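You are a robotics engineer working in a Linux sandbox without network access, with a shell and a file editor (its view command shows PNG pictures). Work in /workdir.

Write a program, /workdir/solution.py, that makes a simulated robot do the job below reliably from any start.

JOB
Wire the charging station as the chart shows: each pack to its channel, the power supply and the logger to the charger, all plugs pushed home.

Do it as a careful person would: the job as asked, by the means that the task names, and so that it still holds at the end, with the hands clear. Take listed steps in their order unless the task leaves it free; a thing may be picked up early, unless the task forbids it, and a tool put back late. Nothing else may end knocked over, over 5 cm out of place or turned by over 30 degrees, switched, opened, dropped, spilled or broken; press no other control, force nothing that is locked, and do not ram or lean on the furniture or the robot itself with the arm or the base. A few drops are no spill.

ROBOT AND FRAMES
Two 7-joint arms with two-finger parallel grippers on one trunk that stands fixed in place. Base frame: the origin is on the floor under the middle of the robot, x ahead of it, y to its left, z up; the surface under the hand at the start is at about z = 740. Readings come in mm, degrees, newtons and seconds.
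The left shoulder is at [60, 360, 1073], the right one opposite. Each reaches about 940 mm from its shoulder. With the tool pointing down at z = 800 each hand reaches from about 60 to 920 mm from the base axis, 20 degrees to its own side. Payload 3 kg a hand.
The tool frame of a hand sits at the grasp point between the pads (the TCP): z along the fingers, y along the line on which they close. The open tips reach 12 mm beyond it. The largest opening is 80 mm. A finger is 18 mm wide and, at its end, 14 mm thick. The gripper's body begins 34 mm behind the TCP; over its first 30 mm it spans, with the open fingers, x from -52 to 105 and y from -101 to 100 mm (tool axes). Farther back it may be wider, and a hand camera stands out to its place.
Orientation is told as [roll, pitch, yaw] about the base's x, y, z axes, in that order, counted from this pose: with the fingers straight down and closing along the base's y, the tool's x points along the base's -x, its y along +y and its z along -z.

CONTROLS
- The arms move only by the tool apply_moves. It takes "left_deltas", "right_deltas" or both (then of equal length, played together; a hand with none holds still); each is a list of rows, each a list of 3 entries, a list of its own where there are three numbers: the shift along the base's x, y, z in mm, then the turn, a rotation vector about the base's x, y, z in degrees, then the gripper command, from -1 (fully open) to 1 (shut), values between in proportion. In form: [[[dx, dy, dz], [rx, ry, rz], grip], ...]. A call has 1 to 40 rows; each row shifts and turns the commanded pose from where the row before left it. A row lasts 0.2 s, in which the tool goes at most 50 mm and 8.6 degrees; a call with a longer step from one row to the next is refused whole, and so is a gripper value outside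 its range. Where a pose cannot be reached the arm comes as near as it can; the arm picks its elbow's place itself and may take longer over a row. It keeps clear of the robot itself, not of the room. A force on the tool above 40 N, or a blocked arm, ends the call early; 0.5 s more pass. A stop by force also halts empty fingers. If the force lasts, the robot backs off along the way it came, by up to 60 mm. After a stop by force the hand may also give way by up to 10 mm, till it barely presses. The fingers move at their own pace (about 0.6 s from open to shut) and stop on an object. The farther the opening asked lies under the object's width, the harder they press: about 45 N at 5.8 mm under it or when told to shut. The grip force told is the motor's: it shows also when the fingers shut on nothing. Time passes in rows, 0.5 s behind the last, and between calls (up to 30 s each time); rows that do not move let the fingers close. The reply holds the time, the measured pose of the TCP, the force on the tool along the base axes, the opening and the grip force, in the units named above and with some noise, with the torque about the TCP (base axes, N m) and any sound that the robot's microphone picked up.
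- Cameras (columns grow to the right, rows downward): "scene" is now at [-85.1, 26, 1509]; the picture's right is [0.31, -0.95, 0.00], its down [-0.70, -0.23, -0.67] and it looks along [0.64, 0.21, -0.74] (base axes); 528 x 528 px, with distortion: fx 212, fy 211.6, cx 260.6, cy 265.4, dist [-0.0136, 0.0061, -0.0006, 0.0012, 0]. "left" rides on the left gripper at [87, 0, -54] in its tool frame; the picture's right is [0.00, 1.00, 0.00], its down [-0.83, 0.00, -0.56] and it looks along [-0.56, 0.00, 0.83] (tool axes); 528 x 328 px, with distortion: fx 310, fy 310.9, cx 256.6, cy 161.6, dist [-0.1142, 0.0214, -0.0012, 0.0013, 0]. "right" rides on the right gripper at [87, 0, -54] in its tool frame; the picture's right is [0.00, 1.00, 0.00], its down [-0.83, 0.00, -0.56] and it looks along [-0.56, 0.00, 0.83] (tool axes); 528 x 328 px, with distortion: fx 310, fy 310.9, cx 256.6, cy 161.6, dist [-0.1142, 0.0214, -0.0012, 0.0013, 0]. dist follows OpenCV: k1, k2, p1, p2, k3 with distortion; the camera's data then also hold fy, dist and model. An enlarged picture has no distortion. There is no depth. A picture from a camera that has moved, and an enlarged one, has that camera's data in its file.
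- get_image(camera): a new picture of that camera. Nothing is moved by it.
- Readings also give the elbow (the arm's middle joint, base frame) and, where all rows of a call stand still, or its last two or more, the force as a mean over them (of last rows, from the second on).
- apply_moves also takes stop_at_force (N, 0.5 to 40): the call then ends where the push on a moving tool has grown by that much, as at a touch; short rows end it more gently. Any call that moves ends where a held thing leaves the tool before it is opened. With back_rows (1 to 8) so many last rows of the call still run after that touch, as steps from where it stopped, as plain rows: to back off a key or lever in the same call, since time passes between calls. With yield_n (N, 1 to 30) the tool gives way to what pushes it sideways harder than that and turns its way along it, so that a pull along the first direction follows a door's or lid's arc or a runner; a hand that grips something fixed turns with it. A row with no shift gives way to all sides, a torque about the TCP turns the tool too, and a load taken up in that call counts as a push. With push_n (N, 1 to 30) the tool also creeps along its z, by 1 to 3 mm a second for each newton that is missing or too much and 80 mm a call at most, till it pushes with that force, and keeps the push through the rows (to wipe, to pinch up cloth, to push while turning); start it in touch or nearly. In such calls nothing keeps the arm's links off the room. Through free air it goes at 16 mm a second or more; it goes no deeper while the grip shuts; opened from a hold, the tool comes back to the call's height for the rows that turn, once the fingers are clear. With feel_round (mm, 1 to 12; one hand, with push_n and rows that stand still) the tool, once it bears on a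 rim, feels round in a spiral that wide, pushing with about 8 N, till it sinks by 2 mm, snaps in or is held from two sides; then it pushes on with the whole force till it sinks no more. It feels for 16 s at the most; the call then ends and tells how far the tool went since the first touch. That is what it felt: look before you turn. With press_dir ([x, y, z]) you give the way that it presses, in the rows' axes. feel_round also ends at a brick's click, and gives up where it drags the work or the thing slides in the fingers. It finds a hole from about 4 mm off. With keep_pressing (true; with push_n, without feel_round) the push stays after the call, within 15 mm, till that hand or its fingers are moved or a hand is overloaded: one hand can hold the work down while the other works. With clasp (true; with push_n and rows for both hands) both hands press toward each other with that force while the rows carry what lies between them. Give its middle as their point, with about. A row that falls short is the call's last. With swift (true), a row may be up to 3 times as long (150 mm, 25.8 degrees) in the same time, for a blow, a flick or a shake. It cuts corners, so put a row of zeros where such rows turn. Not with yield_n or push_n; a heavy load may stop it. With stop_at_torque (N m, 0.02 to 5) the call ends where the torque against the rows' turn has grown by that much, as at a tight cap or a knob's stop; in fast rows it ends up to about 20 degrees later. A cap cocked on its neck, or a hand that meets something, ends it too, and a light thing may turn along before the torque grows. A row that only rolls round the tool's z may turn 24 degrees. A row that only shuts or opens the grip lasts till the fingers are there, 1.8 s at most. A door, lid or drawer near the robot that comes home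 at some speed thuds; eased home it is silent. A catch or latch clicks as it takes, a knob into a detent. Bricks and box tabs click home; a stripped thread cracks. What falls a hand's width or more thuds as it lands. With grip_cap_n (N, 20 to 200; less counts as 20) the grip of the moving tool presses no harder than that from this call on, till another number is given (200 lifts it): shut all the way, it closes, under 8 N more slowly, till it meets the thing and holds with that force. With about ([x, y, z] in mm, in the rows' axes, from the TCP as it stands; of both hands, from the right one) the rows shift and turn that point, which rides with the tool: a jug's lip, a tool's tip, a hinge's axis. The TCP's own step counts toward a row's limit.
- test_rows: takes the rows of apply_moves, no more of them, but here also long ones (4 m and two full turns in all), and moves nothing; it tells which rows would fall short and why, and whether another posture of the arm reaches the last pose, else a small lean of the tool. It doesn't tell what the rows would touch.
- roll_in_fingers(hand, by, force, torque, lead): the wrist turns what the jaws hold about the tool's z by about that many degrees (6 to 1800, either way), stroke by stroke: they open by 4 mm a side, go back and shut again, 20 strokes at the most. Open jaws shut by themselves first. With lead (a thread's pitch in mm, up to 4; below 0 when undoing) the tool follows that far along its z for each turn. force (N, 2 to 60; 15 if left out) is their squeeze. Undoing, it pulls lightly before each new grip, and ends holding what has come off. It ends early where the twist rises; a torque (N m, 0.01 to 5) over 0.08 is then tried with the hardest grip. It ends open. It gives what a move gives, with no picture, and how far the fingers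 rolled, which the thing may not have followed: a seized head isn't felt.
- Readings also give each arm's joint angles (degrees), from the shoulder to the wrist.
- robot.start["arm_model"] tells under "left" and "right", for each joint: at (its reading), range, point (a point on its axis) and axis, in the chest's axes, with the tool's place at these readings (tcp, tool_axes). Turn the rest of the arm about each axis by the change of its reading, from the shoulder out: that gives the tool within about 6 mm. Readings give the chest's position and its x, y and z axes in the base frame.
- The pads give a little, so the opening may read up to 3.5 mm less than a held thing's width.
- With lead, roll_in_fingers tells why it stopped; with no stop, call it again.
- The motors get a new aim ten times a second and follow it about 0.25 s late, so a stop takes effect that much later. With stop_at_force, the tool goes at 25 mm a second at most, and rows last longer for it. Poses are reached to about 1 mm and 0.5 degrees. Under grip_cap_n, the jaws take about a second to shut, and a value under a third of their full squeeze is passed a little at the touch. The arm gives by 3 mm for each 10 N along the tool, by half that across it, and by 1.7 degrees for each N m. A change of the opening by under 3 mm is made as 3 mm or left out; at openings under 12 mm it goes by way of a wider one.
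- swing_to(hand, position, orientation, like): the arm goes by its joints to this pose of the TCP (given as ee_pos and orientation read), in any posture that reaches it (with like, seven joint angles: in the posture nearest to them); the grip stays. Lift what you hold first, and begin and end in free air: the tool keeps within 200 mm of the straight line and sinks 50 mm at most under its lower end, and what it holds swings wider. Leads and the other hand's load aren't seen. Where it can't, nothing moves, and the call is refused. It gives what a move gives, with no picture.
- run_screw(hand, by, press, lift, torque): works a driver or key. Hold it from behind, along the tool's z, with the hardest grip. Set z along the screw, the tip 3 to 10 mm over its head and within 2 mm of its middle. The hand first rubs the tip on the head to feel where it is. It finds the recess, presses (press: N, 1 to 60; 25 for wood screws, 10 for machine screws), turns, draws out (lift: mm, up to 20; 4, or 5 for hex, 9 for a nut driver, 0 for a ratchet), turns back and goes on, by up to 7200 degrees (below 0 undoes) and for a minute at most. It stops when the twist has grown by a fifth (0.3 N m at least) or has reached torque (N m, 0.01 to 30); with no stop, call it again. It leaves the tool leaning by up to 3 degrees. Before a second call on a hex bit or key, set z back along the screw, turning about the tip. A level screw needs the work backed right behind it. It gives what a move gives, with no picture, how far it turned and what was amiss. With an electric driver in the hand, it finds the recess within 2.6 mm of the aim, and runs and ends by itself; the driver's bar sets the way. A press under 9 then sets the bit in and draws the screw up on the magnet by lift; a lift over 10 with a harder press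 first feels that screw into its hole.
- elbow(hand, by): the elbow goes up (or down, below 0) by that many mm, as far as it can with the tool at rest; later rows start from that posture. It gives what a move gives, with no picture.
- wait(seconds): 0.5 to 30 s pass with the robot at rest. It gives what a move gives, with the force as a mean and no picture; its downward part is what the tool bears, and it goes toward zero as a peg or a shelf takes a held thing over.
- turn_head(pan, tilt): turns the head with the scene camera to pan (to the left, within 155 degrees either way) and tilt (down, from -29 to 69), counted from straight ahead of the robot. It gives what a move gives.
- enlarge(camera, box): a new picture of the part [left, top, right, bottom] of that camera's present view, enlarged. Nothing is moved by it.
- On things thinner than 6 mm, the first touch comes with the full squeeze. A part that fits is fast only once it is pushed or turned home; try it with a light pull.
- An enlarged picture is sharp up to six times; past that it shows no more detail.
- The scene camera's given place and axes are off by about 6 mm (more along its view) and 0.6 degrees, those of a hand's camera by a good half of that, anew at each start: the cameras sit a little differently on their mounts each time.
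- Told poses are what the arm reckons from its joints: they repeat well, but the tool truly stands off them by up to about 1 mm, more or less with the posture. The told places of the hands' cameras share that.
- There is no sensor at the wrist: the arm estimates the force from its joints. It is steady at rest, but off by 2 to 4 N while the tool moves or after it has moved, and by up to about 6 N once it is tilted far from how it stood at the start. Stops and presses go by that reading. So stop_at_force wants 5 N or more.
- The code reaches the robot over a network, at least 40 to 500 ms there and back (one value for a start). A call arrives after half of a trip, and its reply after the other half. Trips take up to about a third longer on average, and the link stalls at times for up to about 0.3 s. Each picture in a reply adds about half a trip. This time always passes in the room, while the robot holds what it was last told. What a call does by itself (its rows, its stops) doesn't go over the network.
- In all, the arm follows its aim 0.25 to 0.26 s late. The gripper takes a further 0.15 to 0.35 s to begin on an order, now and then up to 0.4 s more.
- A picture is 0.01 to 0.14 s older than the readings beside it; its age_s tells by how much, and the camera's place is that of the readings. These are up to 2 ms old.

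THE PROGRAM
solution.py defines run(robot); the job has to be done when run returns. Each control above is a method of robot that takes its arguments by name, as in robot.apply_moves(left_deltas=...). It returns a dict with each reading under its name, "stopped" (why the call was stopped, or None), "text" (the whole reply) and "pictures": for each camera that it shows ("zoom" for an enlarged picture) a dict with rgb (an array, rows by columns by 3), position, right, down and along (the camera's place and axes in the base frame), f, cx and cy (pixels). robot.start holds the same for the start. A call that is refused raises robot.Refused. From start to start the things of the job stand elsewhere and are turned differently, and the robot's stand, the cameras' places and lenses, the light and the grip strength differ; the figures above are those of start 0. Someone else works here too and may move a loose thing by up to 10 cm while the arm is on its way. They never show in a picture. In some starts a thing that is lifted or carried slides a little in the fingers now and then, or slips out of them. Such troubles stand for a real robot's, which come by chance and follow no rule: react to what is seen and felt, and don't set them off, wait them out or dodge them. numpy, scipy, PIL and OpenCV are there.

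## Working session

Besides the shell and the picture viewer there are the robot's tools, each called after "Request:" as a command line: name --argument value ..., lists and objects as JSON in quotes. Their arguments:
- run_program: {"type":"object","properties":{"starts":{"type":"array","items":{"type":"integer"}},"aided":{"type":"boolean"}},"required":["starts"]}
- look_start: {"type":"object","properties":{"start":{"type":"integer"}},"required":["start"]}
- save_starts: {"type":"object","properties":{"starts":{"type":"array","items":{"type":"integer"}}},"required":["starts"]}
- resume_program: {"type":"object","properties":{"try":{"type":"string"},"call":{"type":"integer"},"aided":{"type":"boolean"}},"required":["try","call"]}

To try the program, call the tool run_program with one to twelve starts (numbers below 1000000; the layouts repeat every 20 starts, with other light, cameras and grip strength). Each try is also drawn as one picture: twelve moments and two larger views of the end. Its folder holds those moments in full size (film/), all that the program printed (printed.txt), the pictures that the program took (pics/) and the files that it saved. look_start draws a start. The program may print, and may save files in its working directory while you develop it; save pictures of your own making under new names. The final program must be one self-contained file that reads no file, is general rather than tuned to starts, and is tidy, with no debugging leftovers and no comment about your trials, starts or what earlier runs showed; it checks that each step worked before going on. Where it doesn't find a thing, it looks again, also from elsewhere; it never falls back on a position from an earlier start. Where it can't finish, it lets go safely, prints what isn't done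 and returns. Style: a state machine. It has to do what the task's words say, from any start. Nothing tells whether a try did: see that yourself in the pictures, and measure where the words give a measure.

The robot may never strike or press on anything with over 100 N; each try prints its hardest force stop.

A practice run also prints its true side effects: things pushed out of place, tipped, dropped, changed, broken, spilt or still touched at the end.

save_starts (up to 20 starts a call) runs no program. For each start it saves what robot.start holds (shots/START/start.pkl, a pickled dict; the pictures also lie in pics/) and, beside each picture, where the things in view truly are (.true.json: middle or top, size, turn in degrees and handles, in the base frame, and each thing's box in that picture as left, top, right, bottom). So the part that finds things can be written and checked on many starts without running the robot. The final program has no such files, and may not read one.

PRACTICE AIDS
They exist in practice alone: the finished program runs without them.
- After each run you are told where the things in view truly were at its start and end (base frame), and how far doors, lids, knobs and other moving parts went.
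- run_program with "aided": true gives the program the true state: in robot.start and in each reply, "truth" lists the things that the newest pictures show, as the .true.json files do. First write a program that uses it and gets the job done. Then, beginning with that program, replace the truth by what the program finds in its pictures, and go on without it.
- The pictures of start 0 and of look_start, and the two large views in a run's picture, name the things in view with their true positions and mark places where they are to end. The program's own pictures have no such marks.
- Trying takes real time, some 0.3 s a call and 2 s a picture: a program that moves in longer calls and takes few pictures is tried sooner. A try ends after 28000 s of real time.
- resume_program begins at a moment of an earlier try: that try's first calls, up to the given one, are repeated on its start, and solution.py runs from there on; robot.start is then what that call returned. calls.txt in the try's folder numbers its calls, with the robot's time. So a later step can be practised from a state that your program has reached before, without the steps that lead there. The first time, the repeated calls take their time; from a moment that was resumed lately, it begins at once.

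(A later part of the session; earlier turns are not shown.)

```bash
cd /workdir; ls; wc -l src/*; cat build.sh; cat src/a_geometry.py src/b_station.py
```

```text
ba0.py
ba1.py
build.sh
dev.py
dump.py
ends.py
exp_head.py
footer.py
geo.py
lg.py
m1.py
m2.py
mkres.py
old
pics
replay.py
runs
shots
show.py
solution.py
src
start0
stats.py
t1.py
t10.py
t11.py
t12.py
t13.py
t13b.py
t14.py
t15.py
t16.py
t17.py
t18.py
t19.py
t2.py
t20.py
t21.py
t3.py
t4.py
t5.py
t6.py
t7.py
t8.py
t9.py
tmp
tools_m.py
x_drag.py
x_relay.py
x_res.py
  204 src/a_geometry.py
  136 src/b_station.py
  299 src/c_leads.py
  238 src/d_model.py
  432 src/e_plan.py
  124 src/f_robot.py
  474 src/g_job.py
 1907 total
#!/bin/bash
# build.sh dev|final [extra]
cd /workdir
if [ "$1" = final ]; then cat src/*.py > solution.py; else cat src/*.py footer.py $2 > solution.py; fi
python3 -c "import ast;ast.parse(open('solution.py').read())" && wc -l solution.py
"""Wire the charging station as its chart shows.

All planning is done in the station's frame: the origin lies on the table under
the middle of the row of sockets, x runs into the sockets, y to the left, z up.
Lengths are in mm, angles in degrees.
"""
import copy
import enum
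import functools
import itertools

import cv2
import numpy as np
from scipy import ndimage
from scipy.optimize import least_squares
from scipy.spatial.transform import Rotation

# --------------------------------------------------------------------------
# Shapes of the equipment
# --------------------------------------------------------------------------
TABLE_Z = 740.0
SOCKET_Z = 32.0
SOCKET_Y = np.array([295, 225, 165, 100, 60, 20, -20, -60, -100, -165, -225, -295.0])
SOCKET_KIND = ['black', 'yellow', 'yellow', 'black', 'yellow', 'yellow',
               'yellow', 'yellow', 'white', 'yellow', 'yellow', 'white']
SOCKET_NAMES = ['the power supply', 'the outer left pack', 'the inner left pack', 'DC IN', 'channel 1', 'channel 2',
                'channel 3', 'channel 4', 'LOG', 'the inner right pack', 'the outer right pack', 'the logger']
SUPPLY, DC_IN, LOG, LOGGER = 0, 3, 8, 11
PACKS = (1, 2, 9, 10)
CHANNELS = (4, 5, 6, 7)
PACK_HUES = {'orange': 22, 'green': 125, 'blue': 215, 'purple': 272}
HOLE = {'yellow': (15.0, 7.9), 'white': (13.4, 5.7), 'black': (6.6, 6.6)}
# Blocks of the station: front x, middle y, half width, top z.
STATION_BLOCKS = ([(-6, 0, 331, 8), (0, 0, 124, 76)]
                  + [(0, SOCKET_Y[k], 22, 55) for k in PACKS]
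                  + [(0, SOCKET_Y[k], 27, 64) for k in (SUPPLY, LOGGER)])
TABLE_FRONT, TABLE_LEFT = -335.0, 398.0
# Along a plug from its middle: rear of the body, shoulder, tip; then its width.
PLUG_SIZE = {'yellow': (-17.0, 9.0, 17.0, 17.0), 'white': (-17.5, 8.5, 17.5, 17.0), 'black': (-18.0, 8.0, 18.0, 12.0)}
LEAST_OUTLINE = {'yellow': 25, 'white': 15, 'black': 5}
PLUG_HEIGHT, RELIEF = 12.0, 7.0
CORD_COLOUR = {'yellow': 'red', 'white': 'white', 'black': 'black'}
CORD_RADIUS, CORD_LENGTH = 2.0, 403.0
CHART_CORNERS = ((180, 330, 100), (180, -330, 330))

# A hand's frame sits at its grasp point: x ahead, y along the closing line, z up the fingers.
PAD_CORNER = (-9.0, 9.1, -9.45)
FINGER_TIP, FINGER = 12.0, 14.0    # reach beyond the grasp point, thickness
SHOULDER = {'left': np.array([60, 360, 1073.0]), 'right': np.array([60, -360, 1073.0])}
PARKING = {'left': (460, 570, 1030), 'right': (440, -420, 1030)}
LOW_ELBOW = 1370.0  # in the base frame: an elbow that sags further brings the joints near their limits
TILT = 15.0
CARRY_Z, HOVER_Z = 62.0, 76.0
SLACK_X = -55.0    # along this line the cords of seated plugs stay slack, even if they are caught
CLEAR_Z = 200.0    # a cord that clings to a finger has slipped off at this height
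SWEEP_Z = 13.3     # fingertips at this height pass over a plug that lies flat
MOST_TRIES = 30


# --------------------------------------------------------------------------
# Geometry
# --------------------------------------------------------------------------
def turn(yaw=0.0, pitch=0.0, roll=0.0):
    """Rotation by roll about x, then pitch about y, then yaw about z."""
    a, b, c = np.radians([yaw, pitch, roll])
    ca, sa, cb, sb, cc, sc = np.cos(a), np.sin(a), np.cos(b), np.sin(b), np.cos(c), np.sin(c)
    return np.array([[ca * cb, ca * sb * sc - sa * cc, ca * sb * cc + sa * sc],
                     [sa * cb, sa * sb * sc + ca * cc, sa * sb * cc - ca * sc],
                     [-sb, cb * sc, cb * cc]])


def wrap(angle):
    return (angle + 180) % 360 - 180


def norm(v):
    return np.linalg.norm(v, axis=-1)


def grid(*axes):
    return np.array(list(itertools.product(*axes)), float)


def ramp(x, zero, one):
    return np.clip((x - zero) / (one - zero), 0, 1)


def crossings(first, second):
    """For each step of one path: 1 or -1 where it crosses another path, by the side that it comes from."""
    def cross(u, v):
        return u[..., 0] * v[..., 1] - u[..., 1] * v[..., 0]

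    a, b = np.diff(first, axis=0)[:, None], np.diff(second, axis=0)
    offset, area = second[:-1] - first[:-1, None], cross(a, b) + 1e-12
    s, t = cross(offset, b) / area, cross(offset, a) / area
    return (np.sign(area) * ((s >= 0) & (s < 1) & (t >= 0) & (t < 1))).sum(1)


class Pose:
    """Place and axes of one frame in another."""

    def __init__(self, pos, axes):
        self.pos, self.axes = np.array(pos, float), axes

    def __call__(self, points):
        return np.asarray(points, float) @ self.axes.T + self.pos

    def __matmul__(self, other):
        return Pose(self(other.pos), self.axes @ other.axes)

    def inverse(self):
        return Pose(-self.pos @ self.axes, self.axes.T)

    def shifted(self, shift):
        return Pose(self.pos + shift, self.axes)

    @property
    def yaw(self):
        return np.degrees(np.arctan2(self.axes[1, 0], self.axes[0, 0]))

    @property
    def pitch(self):
        return -np.degrees(np.arcsin(np.clip(self.axes[2, 0], -1, 1)))


def small_pose(x):
    return Pose(x[:3], Rotation.from_rotvec(np.radians(x[3:6])).as_matrix())


def level_pose(x):
    return Pose(x[:3], turn(x[3]))


def socket_place(k):
    return np.array([0.0, SOCKET_Y[k], SOCKET_Z])


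def seated_pose(k):
    return Pose(socket_place(k) - [PLUG_SIZE[SOCKET_KIND[k]][1], 0, 0], np.eye(3))


def sample(image, uv):
    """Values of an image at pixel places; 0 outside it."""
    uv = np.asarray(uv)
    return ndimage.map_coordinates(image, [uv[..., 1], uv[..., 0]], order=1, cval=0.0)


class View:
    """A picture with the pose and lens of its camera."""

    def __init__(self, picture):
        self.rgb = picture['rgb']
        u, _, vt = np.linalg.svd(np.array([picture[k] for k in ('right', 'down', 'along')], float).T)
        self.camera = Pose(picture['position'], u @ vt)
        self.f = np.array([picture['f'], picture.get('fy', picture['f'])], float)
        self.centre = np.array([picture['cx'], picture['cy']], float)
        self.dist = picture.get('dist', [0.0] * 5)

    def seen_from(self, frame, mount=None):
        """The same view told in another frame, with a correction of the camera's mount."""
        view = copy.copy(self)
        view.camera = frame.inverse() @ (self.camera @ mount if mount else self.camera)
        return view

    def project(self, points):
        c = (np.asarray(points, float) - self.camera.pos) @ self.camera.axes
        depth = np.maximum(c[..., 2], 1e-3)
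        x, y = np.clip(c[..., 0] / depth, -3, 3), np.clip(c[..., 1] / depth, -3, 3)
        k1, k2, p1, p2, k3 = self.dist
        r = x * x + y * y
        gain = 1 + r * (k1 + r * (k2 + r * k3))
        return self.centre + self.f * np.stack([x * gain + 2 * p1 * x * y + p2 * (r + 2 * x * x),
                                                y * gain + p1 * (r + 2 * y * y) + 2 * p2 * x * y], -1)

    def margin(self, points):
        """Pixels from the picture's border, below 0 outside it."""
        uv = self.project(points)
        return np.minimum(uv, np.array(self.rgb.shape[1::-1]) - 1 - uv).min(-1)

    def colours(self, points):
        uv = self.project(points).astype(np.float32)
        return cv2.remap(self.rgb, uv[..., 0], uv[..., 1], cv2.INTER_CUBIC).astype(np.float32)

    def box(self, points):
        uv = self.project(points)
        size = self.rgb.shape[1::-1]
        return [int(x) for x in (*np.clip(uv.min(0), 0, size), *np.clip(uv.max(0) + 1, 0, size))]

    def box_round(self, point, radius):
        half = radius * self.f[0] / ((point - self.camera.pos) @ self.camera.axes[:, 2])
        uv, size = self.project(point), self.rgb.shape[1::-1]
        return [int(x) for x in (*np.clip(uv - half, 0, size), *np.clip(uv + half, 0, size))]


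def plane_points(origin, across, down, across_range, down_range, step):
    a, b = np.meshgrid(np.arange(*across_range, step), np.arange(*down_range, step))
    return np.asarray(origin, float) + a[..., None] * np.array(across) + b[..., None] * np.array(down)


def sub_pixel(profile, i):
    a, b, c = profile[i - 1:i + 2]
    return i + 0.5 * (a - c) / min(a - 2 * b + c, -1e-9)


# --------------------------------------------------------------------------
# Seeing the station and its chart
# --------------------------------------------------------------------------
def pack_colours(rgb):
    """How much each pixel has of each pack colour."""
    hsv = cv2.cvtColor((np.asarray(rgb, np.float32) + 4) / 259, cv2.COLOR_RGB2HSV)
    strong = ramp(hsv[..., 1], 0.3, 0.55)
    return [strong * ramp(abs(wrap(hsv[..., 0] - hue)), *((19, 11) if name == 'orange' else (36, 22)))
            for name, hue in PACK_HUES.items()]


def pack_scores(view, places):
    """Match of each pack's front with each colour, for station places (x, y, yaw)."""
    face = grid([0], [-16, 0, 16], [-14, 13])
    spots = np.vstack([face, grid([0], [-15, 15], [0]), grid([0], [-4, 0, 4], [0]), grid([-8], [-14, 0, 14], [-31])])
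    weights = np.r_[[1 / 8] * 8, [-0.4 / 3] * 6]
    local = spots + np.array([socket_place(k) for k in PACKS])[:, None]
    cos, sin = (f(np.radians(places[:, 2]))[:, None, None] for f in (np.cos, np.sin))
    uv = view.project(np.stack([places[:, 0, None, None] + cos * local[..., 0] - sin * local[..., 1],
                                places[:, 1, None, None] + sin * local[..., 0] + cos * local[..., 1],
                                TABLE_Z + local[..., 2] + 0 * cos], -1))
    return np.stack([sample(colour, uv) @ weights for colour in pack_colours(view.rgb)], -1)


def search_station(view, places, steps):
    """Best of the given station places, refined; with the score of each pack and colour."""
    for step in (*steps, None):
        scores = np.concatenate([pack_scores(view, part) for part in np.array_split(places, len(places) // 8000 + 1)])
        total = np.max([scores[:, range(4), order].sum(1) for order in itertools.permutations(range(4))], 0)
        best = total.argmax()
        if step is None:
            x, y, yaw = places[best]
            return level_pose([x, y, TABLE_Z, yaw]), scores[best]
        places = places[best] + grid(*[np.arange(-4, 5)] * 3) * step


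def find_socket(view, k, reach):
    """Pixel place of a socket's middle, sought within reach of where it should be."""
    width, height = HOLE[SOCKET_KIND[k]]
    place = socket_place(k)
    blur = max(0.35, 0.9 * norm(place - view.camera.pos) / view.f[0])
    step = blur / 2.5
    half = np.array([width, height]) / 2 + 0.3 + 3 * blur
    n = (half / step).astype(int)
    a, b = np.meshgrid(*(np.arange(-m, m + 1) * step for m in n))
    outside = np.hypot(a, b) - width / 2 if width == height else np.maximum(abs(a) - width / 2, abs(b) - height / 2)
    rim, hole = (np.exp(-((outside - at) / blur) ** 2) for at in (blur - 0.05, -blur - 0.35))
    points = plane_points(place, [0, 1, 0], [0, 0, 1], *((-h - reach, h + reach) for h in half), step)
    if view.margin(points[::len(points) - 1, ::points.shape[1] - 1]).min() < 0:
        return None
    match = cv2.matchTemplate(np.log(view.colours(points).max(2) + 8) + np.log(view.colours(points).min(2) + 8),
                              (rim / rim.sum() - hole / hole.sum()).astype(np.float32), cv2.TM_CCORR)
    j, i = np.unravel_index(match.argmax(), match.shape)
    if match[j, i] < 0.7 or not (0 < i < match.shape[1] - 1 and 0 < j < match.shape[0] - 1):
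        return None
    return view.project(points[n[1], n[0]] + step * np.array([0, sub_pixel(match[j], i), sub_pixel(match[:, i], j)]))


def find_pad(view, side, opening):
    """The rear outer corner of a finger's pad: its point in the hand's frame and its pixel, or None."""
    corner = np.array([PAD_CORNER[0], side * (opening / 2 + PAD_CORNER[1]), PAD_CORNER[2]])
    points = plane_points(corner, [0, side, 0], [0, 0, -1], (-14, 11), (-17, 10), 0.1)
    grey = cv2.GaussianBlur(np.maximum(view.colours(points), 0).mean(2), (0, 0), 2)
    pattern = np.zeros((100, 70), np.float32)
    pattern[:80, :50], pattern[:80, 50:], pattern[80:, :50] = -1 / 4000, 0.5 / 1600, 0.5 / 1000
    match = cv2.matchTemplate(np.log(grey + 5), pattern, cv2.TM_CCORR)
    j, i = np.add(np.unravel_index(match.argmax(), match.shape), (80, 50))
    edges = (np.diff(grey[j - 80:j - 20, i - 15:i + 15].mean(0)), np.diff(grey[j - 15:j + 15, i - 50:i - 10].mean(1)))
    if match.max() < 0.8 or any(edge.argmax() in (0, len(edge) - 1) for edge in edges):
        return None
    across, down = (0.1 * (sub_pixel(edge, edge.argmax()) - 14.5) for edge in edges)
    return corner, view.project(points[j, i] + [0, side * across, -down])


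def fit_station(views, frame, spread, pads=(), reaches=(8, 3)):
    """Fit the station's frame and the camera's mount to the sockets (and finger pads) in view.

    spread: how far the mount may be off (mm, degrees). pads: (view, hand pose, point, pixel).
    Returns the frame, the mount and the sightings (view, socket, pixel) that agree with them.
    """
    def misses(x, sightings):
        station, mount = level_pose(x[6:]), small_pose(x)
        marks = [(view.seen_from(station, mount), socket_place(k), uv) for view, k, uv in sightings]
        marks += [(view.seen_from(hand, mount), point, uv) for view, hand, point, uv in pads]
        return np.array([(view.project(point) - uv) * norm(point - view.camera.pos) / view.f
                         for view, point, uv in marks]).reshape(-1, 2)

    def residuals(x, sightings):
        return np.r_[misses(x, sightings).ravel() / noise, x[:3] / spread[0], x[3:6] / spread[1], (x[8] - TABLE_Z) / 3]

    noise = 0.07 * spread[0]
    x = np.r_[np.zeros(6), frame.pos, frame.yaw]
    for reach in reaches:
        sightings = [(view, k, find_socket(view.seen_from(level_pose(x[6:]), small_pose(x)), k, reach))
                     for view in views for k in range(len(SOCKET_Y))]
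        sightings = [s for s in sightings if s[2] is not None]
        x = least_squares(residuals, x, loss='soft_l1', args=(sightings,)).x
        x = least_squares(residuals, x, loss='cauchy', args=(sightings,)).x
    agree = [s for s, miss in zip(sightings, norm(misses(x, sightings))) if miss < 5 * noise]
    return level_pose(x[6:]), small_pose(x), agree


def read_packs(views):
    """The colour of each pack, or None unless all four are clear and different."""
    fronts = np.array([socket_place(k) + grid([0], range(-12, 13, 4), (-16, -12, 10, 14)) for k in PACKS])
    shares = np.max([np.mean(pack_colours(view.colours(fronts)), -1) for view in views], 0)
    colours = [list(PACK_HUES)[n] for n in shares.argmax(0)]
    return colours if shares.max(0).min() > 0.5 and len(set(colours)) == len(PACKS) else None


def read_chart(view):
    """Pack colours in the order of the channels that their drawn wires run to, or None."""
    (x, left, low), (_, right, high) = CHART_CORNERS
    rgb = view.colours(plane_points([x, left, high], [0, -1, 0], [0, 0, -1], (0, left - right), (0, high - low), 1.0))
    rgb = np.maximum(rgb, 0)
    paper = np.median(rgb[rgb.min(2) > np.percentile(rgb.min(2), 75)], 0)
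    rgb = np.minimum(rgb / paper, 1.3) * 190
    legs = {}
    for name, colour in zip(PACK_HUES, pack_colours(rgb)):
        mask = ((colour > 0.2) & (rgb.max(2) - rgb.min(2) > 35)).astype(np.uint8)
        parts, count = ndimage.label(cv2.dilate(mask, np.ones((7, 11), np.uint8)))
        if count == 0:
            return None
        drawing = (parts == 1 + np.argmax(ndimage.sum(mask, parts, range(1, count + 1)))) & (mask > 0)
        heights = drawing.sum(0)
        columns = np.nonzero(heights > 14)[0]
        if len(columns) < 10:
            return None
        far = columns[abs(columns - np.median(columns)) > 35]
        if len(far) == 0 or np.ptp(far) > 14:
            return None
        legs[name] = np.median(far)
    gaps = np.diff(sorted(legs.values()))
    return sorted(legs, key=legs.get) if gaps.min() > 0.6 * gaps.max() else None
```

```bash
cd /workdir; cat src/g_job.py
```

```text
# --------------------------------------------------------------------------
# The job
# --------------------------------------------------------------------------
class State(enum.Enum):
    FIND_STATION = enum.auto()
    READ_CHART = enum.auto()
    SURVEY = enum.auto()
    CHOOSE = enum.auto()
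    CALIBRATE = enum.auto()
    APPROACH = enum.auto()
    TAKE = enum.auto()
    GAUGE = enum.auto()
    INSERT = enum.auto()
    RELEASE = enum.auto()
    LAY_DOWN = enum.auto()
    PINCH = enum.auto()
    PULL = enum.auto()
    PRESS = enum.auto()
    UNPLUG = enum.auto()
    RECOVER = enum.auto()
    FINISH = enum.auto()
    DONE = enum.auto()


class Job:
    """The state machine: each state has a method of its name that returns the next state."""
    MOST_STEPS = 900
    TABLE_MAP = ((-380, 20), (-480, 450), 1.0)
    HEAD_POSES = ((20, 45), (-15, 45), (55, 45), (20, 25), (-50, 45), (20, 62))

    def __init__(self, robot):
        self.link = Link(robot)
        self.arms = [Arm(self.link, side) for side in PARKING]
        self.frame = self.mount = self.scene = self.pack_colours = self.table = self.grasp = None
        self.partner = {}       # for each socket, the one that it is to be joined to
        self.plugs = [Plug(kind) for kind in sorted(SOCKET_KIND, reverse=True)]
        for first, second in zip(self.plugs[::2], self.plugs[1::2]):
            join(first, second)
        self.head_poses = iter(self.HEAD_POSES)
        self.pops = 0           # plugs heard to come out and not yet found
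        self.fruitless_looks = 0
        self.setbacks_in_a_row = 0

    def run(self):
        state = State.FIND_STATION
        for step in itertools.count():
            if state is State.DONE:
                return
            if step > self.MOST_STEPS and state is State.CHOOSE or self.setbacks_in_a_row > 2 * MOST_TRIES:
                state = State.FINISH
            try:
                state = getattr(self, state.name.lower())()
            except Setback as setback:
                print(f'{state.name}: {setback}')
                self.setbacks_in_a_row += 1
                state = State.RECOVER

    # ---- getting to know the place ----

    def find_station(self):
        for arm in self.arms:
            arm.park()
        self.scene = self.link.picture('scene')
        frame, scores = search_station(self.scene, grid(range(400, 1050, 14), range(-600, 700, 14), range(-12, 13, 4)), [(3, 3, 0.8)])
        if scores.max(1).min() > 0.25:
            self.frame, self.mount = frame, None
            views = self.scene_tiles()
            for view in views:
                frame, _ = search_station(view, np.r_[frame.pos[:2], frame.yaw] + grid(*[range(-30, 31, 3)] * 2, [0]), [])
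            self.frame, self.mount, sightings = fit_station(views, frame, (6, 0.6))
            self.pack_colours = read_packs([view.seen_from(self.frame, self.mount) for view in views])
            if len({k for _, k, _ in sightings}) >= 8 and self.pack_colours:
                for arm in self.arms:
                    arm.frame = self.frame
                return State.READ_CHART
        return self.look_elsewhere('the station')

    def read_chart(self):
        """Take the wiring from the chart, once two pictures of it agree."""
        scene = self.scene.seen_from(self.frame, self.mount)
        readings = []
        for radius in (270, 310, 240, 350):
            view = self.link.picture('scene', scene.box_round(np.mean(CHART_CORNERS, 0), radius))
            colours = read_chart(view.seen_from(self.frame, self.mount))
            readings.append(colours)
            if colours and readings.count(colours) == 2:
                packs = [PACKS[self.pack_colours.index(colour)] for colour in colours]
                for device, port in [*zip(packs, CHANNELS), (SUPPLY, DC_IN), (LOGGER, LOG)]:
                    self.partner.update({device: port, port: device})
                print('The chart gives channels 1 to 4 to:', ', '.join(colours))
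                return State.CALIBRATE
        return self.look_elsewhere('the chart')

    def look_elsewhere(self, missing):
        pan, tilt = next(self.head_poses, (None, None))
        if pan is None:
            print(f'Could not make out {missing}.')
            return State.FINISH
        self.link.call('turn_head', pan=pan, tilt=tilt)
        return State.FIND_STATION

    def scene_tiles(self):
        scene = self.scene.seen_from(self.frame, self.mount)
        return [self.link.picture('scene', scene.box_round(np.array([-150.0, y, 0]), 255)) for y in (200, -200)]

    def calibrate(self):
        """Find where the hand's camera sits, from its own finger pads, and where the sockets are for this arm."""
        arm = self.grasp.arm if self.grasp else next(arm for arm in self.arms if arm.mount is None)
        outward = 1 if arm.side == 'left' else -1
        pads = []
        for n, y in enumerate((230, 230, 140, 140, 310, 310)):
            arm.opening = (80, 30)[n % 2]
            arm.move(Pose([-200, outward * y, 75], turn()))
            opening = arm.grip(arm.opening)
            view = self.link.picture(arm.side, [84, 216, 444, 328])
            corners = [find_pad(view.seen_from(arm.told_pose), side, opening) for side in (-1, 1)]
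            pads += [(view, arm.told_pose, *corner) for corner in corners if corner]
            if len(pads) >= 4:
                break
        else:
            raise Setback('the finger pads were not found')
        arm.opening = 80
        views, frame = [], arm.frame
        for x, y, z in ((-70, 195, 100), (-42, 250, 82), (-42, 90, 82), (-42, -70, 82), (-42, -230, 82)):
            pose = Pose([x, outward * y, z], turn(0, -TILT))
            if arm.reach(pose) < 5:
                break
            arm.move(pose)
            views.append(self.link.picture(arm.side))
            if len(views) == 1:
                around = np.r_[frame.pos[:2], frame.yaw] + grid(range(-45, 46, 3), range(-45, 46, 3), [0])
                arm.frame, _ = search_station(views[0], around, [(0.75, 0.75, 0)])
        frame, mount, sightings = fit_station(views, arm.frame, (3, 0.35), pads)
        if len(sightings) < 2 * len(views) + 1 or norm(frame.pos - self.frame.pos) > 50:
            arm.frame = self.frame
            raise Setback('the sockets were not found')
        arm.frame, arm.mount = frame, mount
        if self.grasp:
            return State.APPROACH
        arm.park()
        return State.SURVEY if all(arm.mount for arm in self.arms) else State.CALIBRATE

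    # ---- deciding ----

    def survey(self):
        """Look the table over: with the head's camera, or from a hand if that showed nothing to do."""
        for arm in self.arms:
            arm.park()
        viewpoint = self.fruitless_looks % 4
        if viewpoint < 2:
            self.table = TableMap([view.seen_from(self.frame, self.mount) for view in self.scene_tiles()], *self.TABLE_MAP)
        else:
            arm = self.arms[viewpoint - 2]
            arm.move(Pose([-220, 130 if arm.side == 'left' else -130, 300], turn(0, 10)))
            self.table = TableMap([arm.look()], *self.TABLE_MAP, bulky=self.table.bulky)
            arm.park()
        for kind in PLUG_SIZE:
            match_plugs(self.table, [plug for plug in self.plugs if plug.kind == kind])
        sort_layers(self.table, self.plugs)
        raise_cords(self.table, self.plugs)
        pops = self.link.heard('pop')
        self.pops += pops
        for plug in self.plugs:
            plug.firm = plug.socket is not None and (not self.pops or plug.firm and not pops)
        return State.CHOOSE

    def choose(self):
        """Pick the next plug: one that may have come out, a misplaced one, a loose one, or one to press once more."""
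        seated = [plug for plug in self.plugs if plug.socket is not None]
        doubtful = [plug for plug in seated if not plug.firm and len(plug.tries) < 3]
        wrong = misplaced(self.plugs, self.partner)
        unpressed = [plug for plug in seated if not plug.pressed and len(plug.tries) < 3]
        if doubtful:
            self.grasp = self.seated_grasp(max(doubtful, key=lambda plug: plug.doubt), Way.PRESS)
        elif wrong:
            self.grasp = self.seated_grasp(min(wrong, key=lambda plug: len(plug.tries) - (plug.socket in CHANNELS)), Way.UNPLUG)
        elif len(seated) < len(self.plugs):
            self.pops *= not all(plug.firm for plug in seated)
            self.grasp = plan_next(self.table, self.plugs, self.partner, self.arms)
        elif unpressed:
            self.grasp = self.seated_grasp(max(unpressed, key=lambda plug: plug.socket), Way.PRESS)
        else:
            return State.FINISH
        if self.grasp is None:
            self.fruitless_looks += 1
            return State.SURVEY if self.fruitless_looks < 5 else State.FINISH
        self.fruitless_looks = 0
        self.grasp.plug.tries.append(self.grasp)
        for arm in self.arms:
            if arm is not self.grasp.arm:
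                arm.park()
        return State.APPROACH if self.grasp.arm.mount else State.CALIBRATE

    def seated_grasp(self, plug, way):
        pose = plug.pose @ Pose([-11, 0, 6], turn(0, -TILT))
        neighbour = np.sort(abs(SOCKET_Y - SOCKET_Y[plug.socket]))[1]
        grasp = Grasp(plug, way, 0, pose, min(neighbour - FINGER, PLUG_SIZE[plug.kind][3] + 18))
        grasp.arm = max(self.arms, key=lambda arm: min(arm.reach(pose), 40) + (not arm.parked))
        return grasp

    # ---- taking a plug ----

    def approach(self):
        """Hover over the plug and see, from two sides, how it lies now."""
        grasp, arm, plug = self.grasp, self.grasp.arm, self.grasp.plug
        arm.opening = grasp.opening
        hover = grasp.pose.shifted([0, 0, HOVER_Z - grasp.pose.pos[2]])
        if plug.socket is not None:
            arm.move(arm.above(HOVER_Z), hover)
            return State.PRESS if grasp.way is Way.PRESS else State.UNPLUG
        x, y, _ = grasp.pose.pos
        area = (x - 65, x + 65), (y - 65, y + 65), 0.4
        maps = []
        if grasp.way is not Way.PULL:
            asides = [Pose(hover.pos + [-back, 0, 10], turn(grasp.pose.yaw + angle, -8)) for back in (0, 20) for angle in (-42, 42)]
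            arm.play(arm.rows([max(asides, key=lambda pose: min(arm.reach(pose), 20) - 0.1 * abs(pose.yaw))], 45))
            maps.append(TableMap([arm.look()], *area))
        arm.move(arm.above(HOVER_Z), hover)
        maps.append(TableMap([arm.look()], *area))
        if grasp.way is Way.PULL:
            shift = maps[0].centre_on_cord(plug.kind, grasp.pose.shifted(-grasp.across * grasp.pose.axes[:, 1]))
            if shift is None:
                raise Setback(f'the cord of the {plug.kind} plug is not where it was')
            grasp.pose = grasp.pose.shifted(shift)
            return State.PINCH
        pose = locate_plug(maps, plug.kind, plug.pose, self.table.camera.pos - plug.pose.pos)
        if pose is None:
            raise Setback(f'the {plug.kind} plug is not where it was')
        grasp.follow(pose)
        return State.TAKE

    def part_cords(self, level):
        """Come down to a level beside the grasp with shut fingers, and push the raised cords out of the way."""
        grasp, arm = self.grasp, self.grasp.arm
        low = with_tips_at(grasp.pose, level)
        entry = low.shifted(grasp.entry)
        arm.grip(0)
        if arm.feel(entry.shifted([0, 0, HOVER_Z - 10 - low.pos[2]]), entry, entry, low, force=8):
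            raise Setback('the fingers did not get down between the cords')
        arm.grip(grasp.opening)

    def shut_on(self, least, most):
        """Shut the fingers, and make sure that they are down and hold one thing of such a width."""
        grasp, arm, plug = self.grasp, self.grasp.arm, self.grasp.plug
        for other in self.plugs:
            other.pressed = False
        plug.handled = plug.mate.handled = True
        if arm.pose.pos[2] > grasp.pose.pos[2] + 5:
            raise Setback(f'something is in the way of the {plug.kind} plug')
        if not least < arm.grip(0) < most + 1.2:
            raise Setback(f'the fingers did not get a clean hold of the {plug.kind} lead')

    def take(self):
        grasp, arm, plug = self.grasp, self.grasp.arm, self.grasp.plug
        if grasp.entry is not None:
            self.part_cords(plug.pose(plug_corners(plug.kind))[:, 2].max() + SWEEP_Z - PLUG_HEIGHT)
        over = grasp.pose.shifted([0, 0, min(arm.pose.pos[2] - grasp.pose.pos[2], 45)])
        if arm.feel(over, *(grasp.pose.shifted([0, 0, z]) for z in (4, 3, 2, 1, 0)), force=8):
            arm.play(arm.rows([arm.pose.shifted([0, 0, 0.8])], 1))
        grasp.hold = grasp.hold.shifted((grasp.pose.pos - arm.pose.pos)[2] * grasp.pose.axes[2])
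        self.shut_on(4.5 if grasp.crowded else 1, PLUG_SIZE[plug.kind][3])
        if grasp.slide is not None:
            self.draw(arm.pose.shifted(grasp.slide + [0, 0, 4]))
        return State.GAUGE if grasp.way is Way.PLUG_IN and self.holds_squarely() else State.LAY_DOWN

    def draw(self, end):
        """Draw what the hand holds along the table, gently; ease off where a cord of a seated plug comes taut."""
        arm = self.grasp.arm
        arm.play(arm.rows([arm.pose.shifted([0, 0, 3])], 2))
        start = arm.above(end.pos[2])
        if arm.feel(start, end, force=6, step=1.6):
            back = start.pos - arm.pose.pos
            arm.play(arm.rows([arm.pose.shifted(back * 18 / max(norm(back), 18))], 5))

    def check_hold(self):
        if self.grasp.arm.reading('width') < 1:
            raise Setback(f'the {self.grasp.plug.kind} plug slipped out')

    def holds_squarely(self):
        return -2.6 < self.grasp.arm.reading('width') - PLUG_SIZE[self.grasp.plug.kind][3] < 0.6

    def carry(self, pose):
        """Lift the plug, clear of the station, and bring the hand to a pose; along the sockets if a cord may be caught."""
        arm = self.grasp.arm
        lifted = arm.above(CARRY_Z)
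        path = [arm.above(CARRY_Z - 20), lifted.shifted([min(SLACK_X - lifted.pos[0], 0), 0, 0])]
        if self.grasp.crowded:
            self.grasp.crowded = False
            detour = [Pose([SLACK_X - 10, y, HOVER_Z], turn(pose.yaw)) for y in (lifted.pos[1], pose.pos[1])]
            path += [point for point in detour if arm.reach(point) > 0]
        arm.move(*path, pose, step=22)
        self.check_hold()

    # ---- plugging it in ----

    def gauge(self):
        """See how the plug sits in the fingers. Black and white show best against the bare table."""
        grasp, arm, plug = self.grasp, self.grasp.arm, self.grasp.plug
        if plug.kind == 'yellow':
            self.carry(Pose([SLACK_X, SOCKET_Y[plug.goal], CARRY_Z], turn(0, -grasp.hold.pitch)))
        else:
            self.carry(Pose([-125, np.clip(SOCKET_Y[plug.goal], -240, 240), CARRY_Z], turn()))
        view = self.link.picture(arm.side, [185, 208, 335, 328]).seen_from(arm.told_pose, arm.mount)
        grasp.hold, outline = gauge_plug(view, plug.kind, grasp.hold)
        finger_gap = PLUG_SIZE[plug.kind][1] - grasp.hold.inverse()([9, 0, -FINGER_TIP])[0]
        fit = (outline > LEAST_OUTLINE[plug.kind] and self.holds_squarely() and finger_gap > 1
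               and 4 < grasp.hold.pitch < 35 and arm.reach(self.seat_pose()) > 0)
        return State.INSERT if fit else State.LAY_DOWN

    def seat_pose(self):
        """The hand's pose when the plug that it holds is home."""
        hold, plug = self.grasp.hold, self.grasp.plug
        tilt = np.clip(hold.pitch, 10, 30)
        seat = seated_pose(plug.goal)
        nose = [PLUG_SIZE[plug.kind][2] - 2, 0, 0]
        return Pose(seat(nose) - turn(0, -tilt) @ hold(nose), turn(0, -tilt))

    def insert(self):
        arm, plug = self.grasp.arm, self.grasp.plug
        seat = self.seat_pose()
        _, shoulder, tip, _ = PLUG_SIZE[plug.kind]
        before = seat.shifted([shoulder - tip - 5, 0, 0])
        arm.move(before.shifted([-20, 0, 16]), before.shifted([-8, 0, 0]), before, step=14)
        self.check_hold()
        if self.push_home(seat):
            return State.RELEASE
        arm.move(arm.pose.shifted([-18, 0, 0]), step=4)
        self.grasp.misses += 1
        return State.GAUGE if self.grasp.misses < 2 else State.LAY_DOWN

    def push_home(self, seat):
        """Push straight; if the plug bears on the rim, feel for the hole. True once it has snapped in."""
        arm = self.grasp.arm
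        self.link.heard('snap')
        arm.feel(seat.shifted([-6, 0, 0]), seat.shifted([20, 0, 0]), force=24, step=1.3)
        if self.link.heard('snap'):
            return True
        self.check_hold()
        if arm.pose.pos[0] < seat.pos[0] - 4.5:
            arm.play(arm.rows([], 1) * 10, push_n=28, press_dir=arm.frame.axes[:, 0].tolist(), feel_round=4)
            if self.link.heard('snap'):
                return True
        self.check_hold()
        if arm.pose.pos[0] > seat.pos[0] - 6:
            arm.feel(arm.pose.shifted([30, 0, 0]), force=32, step=1.0)
        return self.link.heard('snap')

    def release(self):
        arm, plug = self.grasp.arm, self.grasp.plug
        arm.grip(PLUG_SIZE[plug.kind][3] + 8)
        plug.socket, plug.pose, plug.tries = plug.goal, seated_pose(plug.goal), []
        only_pressed, plug.firm, plug.pressed = plug.firm, True, True
        self.setbacks_in_a_row = 0
        arm.move(arm.pose.shifted([-2, 0, 25]), arm.above(HOVER_Z).shifted([-4, 0, 0]))
        return State.CHOOSE if only_pressed and not all(other.pressed for other in self.plugs) else State.SURVEY

    def straddle(self):
        """Lower the open fingers round a seated plug. It may sit askew, so that a finger lands on it."""
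        grasp, arm = self.grasp, self.grasp.arm
        for across in (0, 3, -3):
            pose = grasp.pose.shifted([0, across, 0])
            arm.move(pose.shifted([0, 0, 19]), step=12)
            arm.feel(pose, force=6, step=2.5)
            if arm.pose.pos[2] < pose.pos[2] + 2:
                return
            arm.move(arm.above(pose.pos[2] + 19), step=12)
        raise Setback(f'the fingers did not get round the seated {grasp.plug.kind} plug')

    def press(self):
        """Push a plug home once more. One that may have come out has to snap in to be trusted."""
        arm, plug = self.grasp.arm, self.grasp.plug
        self.straddle()
        arm.grip(0)
        if self.holds_squarely():
            self.link.heard('snap')
            arm.feel(arm.pose.shifted([24, 0, 0]), force=20, step=1.5)
            if plug.firm or self.link.heard('snap'):
                self.pops = max(self.pops - (not plug.firm), 0)
                return State.RELEASE
            self.pops += self.link.heard('pop')
            seat = arm.pose
            arm.move(seat.shifted([-8, 0, 0]), step=2)
            was_home = self.link.heard('pop')
            if was_home and self.push_home(seat):
                return State.RELEASE
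            self.pops += was_home
        elif arm.reading('width') > 6:
            raise Setback(f'the fingers did not get a clean hold of a {plug.kind} plug')
        self.pops = max(self.pops - 1, 0)
        plug.socket, plug.firm, plug.handled = None, False, True
        if not self.holds_squarely():
            raise Setback(f'a {plug.kind} plug has come out')
        return State.GAUGE

    def unplug(self):
        arm, plug = self.grasp.arm, self.grasp.plug
        self.straddle()
        self.shut_on(4.5, PLUG_SIZE[plug.kind][3])
        self.pops += self.link.heard('pop')
        arm.move(arm.pose.shifted([-22, 0, 0]), step=2)
        self.link.heard('pop')
        plug.socket, plug.firm = None, False
        return State.LAY_DOWN

    # ---- making a plug easier to take ----

    def lay_down(self):
        """Lay the plug down in the open. One that is held on its side is tipped out of the fingers, to roll over."""
        grasp, arm, plug = self.grasp, self.grasp.arm, self.grasp.plug
        if grasp.end is None:
            plug.pose = arm.pose @ grasp.hold
            _, spot = find_spot(Obstacles(self.table, self.plugs, plug), plug, arm, self.arms)
            grasp.end = Pose(spot, np.eye(3)) @ grasp.hold.inverse()
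        end = Pose(grasp.end.pos, turn(grasp.end.yaw, np.clip(grasp.end.pitch, -24, 10)))
        end = end.shifted([0, 0, max(tip_drop(end.pitch) - end.pos[2], 0) + 1.5])
        self.carry(end.shifted([0, 0, CARRY_Z - end.pos[2]]))
        width = arm.reading('width')
        if plug.kind != 'black' and abs(width - PLUG_HEIGHT) < 1.6:
            arm.feel(Pose([*end.pos[:2], 42], turn(end.yaw, 0, 30 * (-1) ** len(plug.tries))), force=8)
            arm.grip(width + 24)
        else:
            arm.feel(end, force=8)
            arm.grip(width + 10)
        plug.pose = Pose([*end(grasp.hold.pos)[:2], PLUG_HEIGHT / 2], turn((end @ grasp.hold).yaw))
        return State.SURVEY

    def pinch(self):
        """Take the cord behind a plug."""
        grasp, arm = self.grasp, self.grasp.arm
        low = grasp.pose.shifted([0, 0, 5])
        if grasp.entry is not None:
            self.part_cords(SWEEP_Z)
        arm.feel(low.shifted([0, 0, min(arm.pose.pos[2] - low.pos[2], 40)]), low, force=8)
        arm.feel(grasp.pose.shifted([0, 0, -5]), force=6, step=1)
        self.shut_on(1, 4 * CORD_RADIUS)
        return State.PULL

    def pull(self):
        grasp, arm, plug = self.grasp, self.grasp.arm, self.grasp.plug
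        self.draw(grasp.end.shifted([0, 0, 8]))
        plug.pose = plug.pose.shifted((arm.pose.pos - grasp.pose.pos) * [1, 1, 0])
        arm.grip(13)
        return State.SURVEY

    # ---- trouble, and the end ----

    def let_go(self):
        """Set down whatever a hand holds, open it and bring both hands clear."""
        for arm in self.arms:
            if arm.opening == 0 and arm.reading('width') > 1 and arm.pose.pos[2] > 25:
                back = arm.pose.shifted([min(-60 - arm.pose.pos[0], 0), 0, 0])
                arm.feel(back, force=15)
                arm.feel(arm.pose.shifted([0, 0, 19 - arm.pose.pos[2]]), force=8)
            if arm.opening == 0:
                arm.grip(max(arm.reading('width') + 10, 24))
            arm.park()

    def recover(self):
        self.let_go()
        return State.SURVEY if self.partner else State.FIND_STATION

    def finish(self):
        try:
            self.let_go()
        except Setback as setback:
            print(f'The hands could not be parked: {setback}')
        home = {plug.socket for plug in set(self.plugs) - set(misplaced(self.plugs, self.partner)) if plug.firm}
        empty = [SOCKET_NAMES[k] for k in range(len(SOCKET_Y)) if k not in home]
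        print('Not done: the right plug is not home in ' + ', '.join(empty) if empty else 'All twelve plugs are home.')
        return State.DONE


def run(robot):
    Job(robot).run()
```

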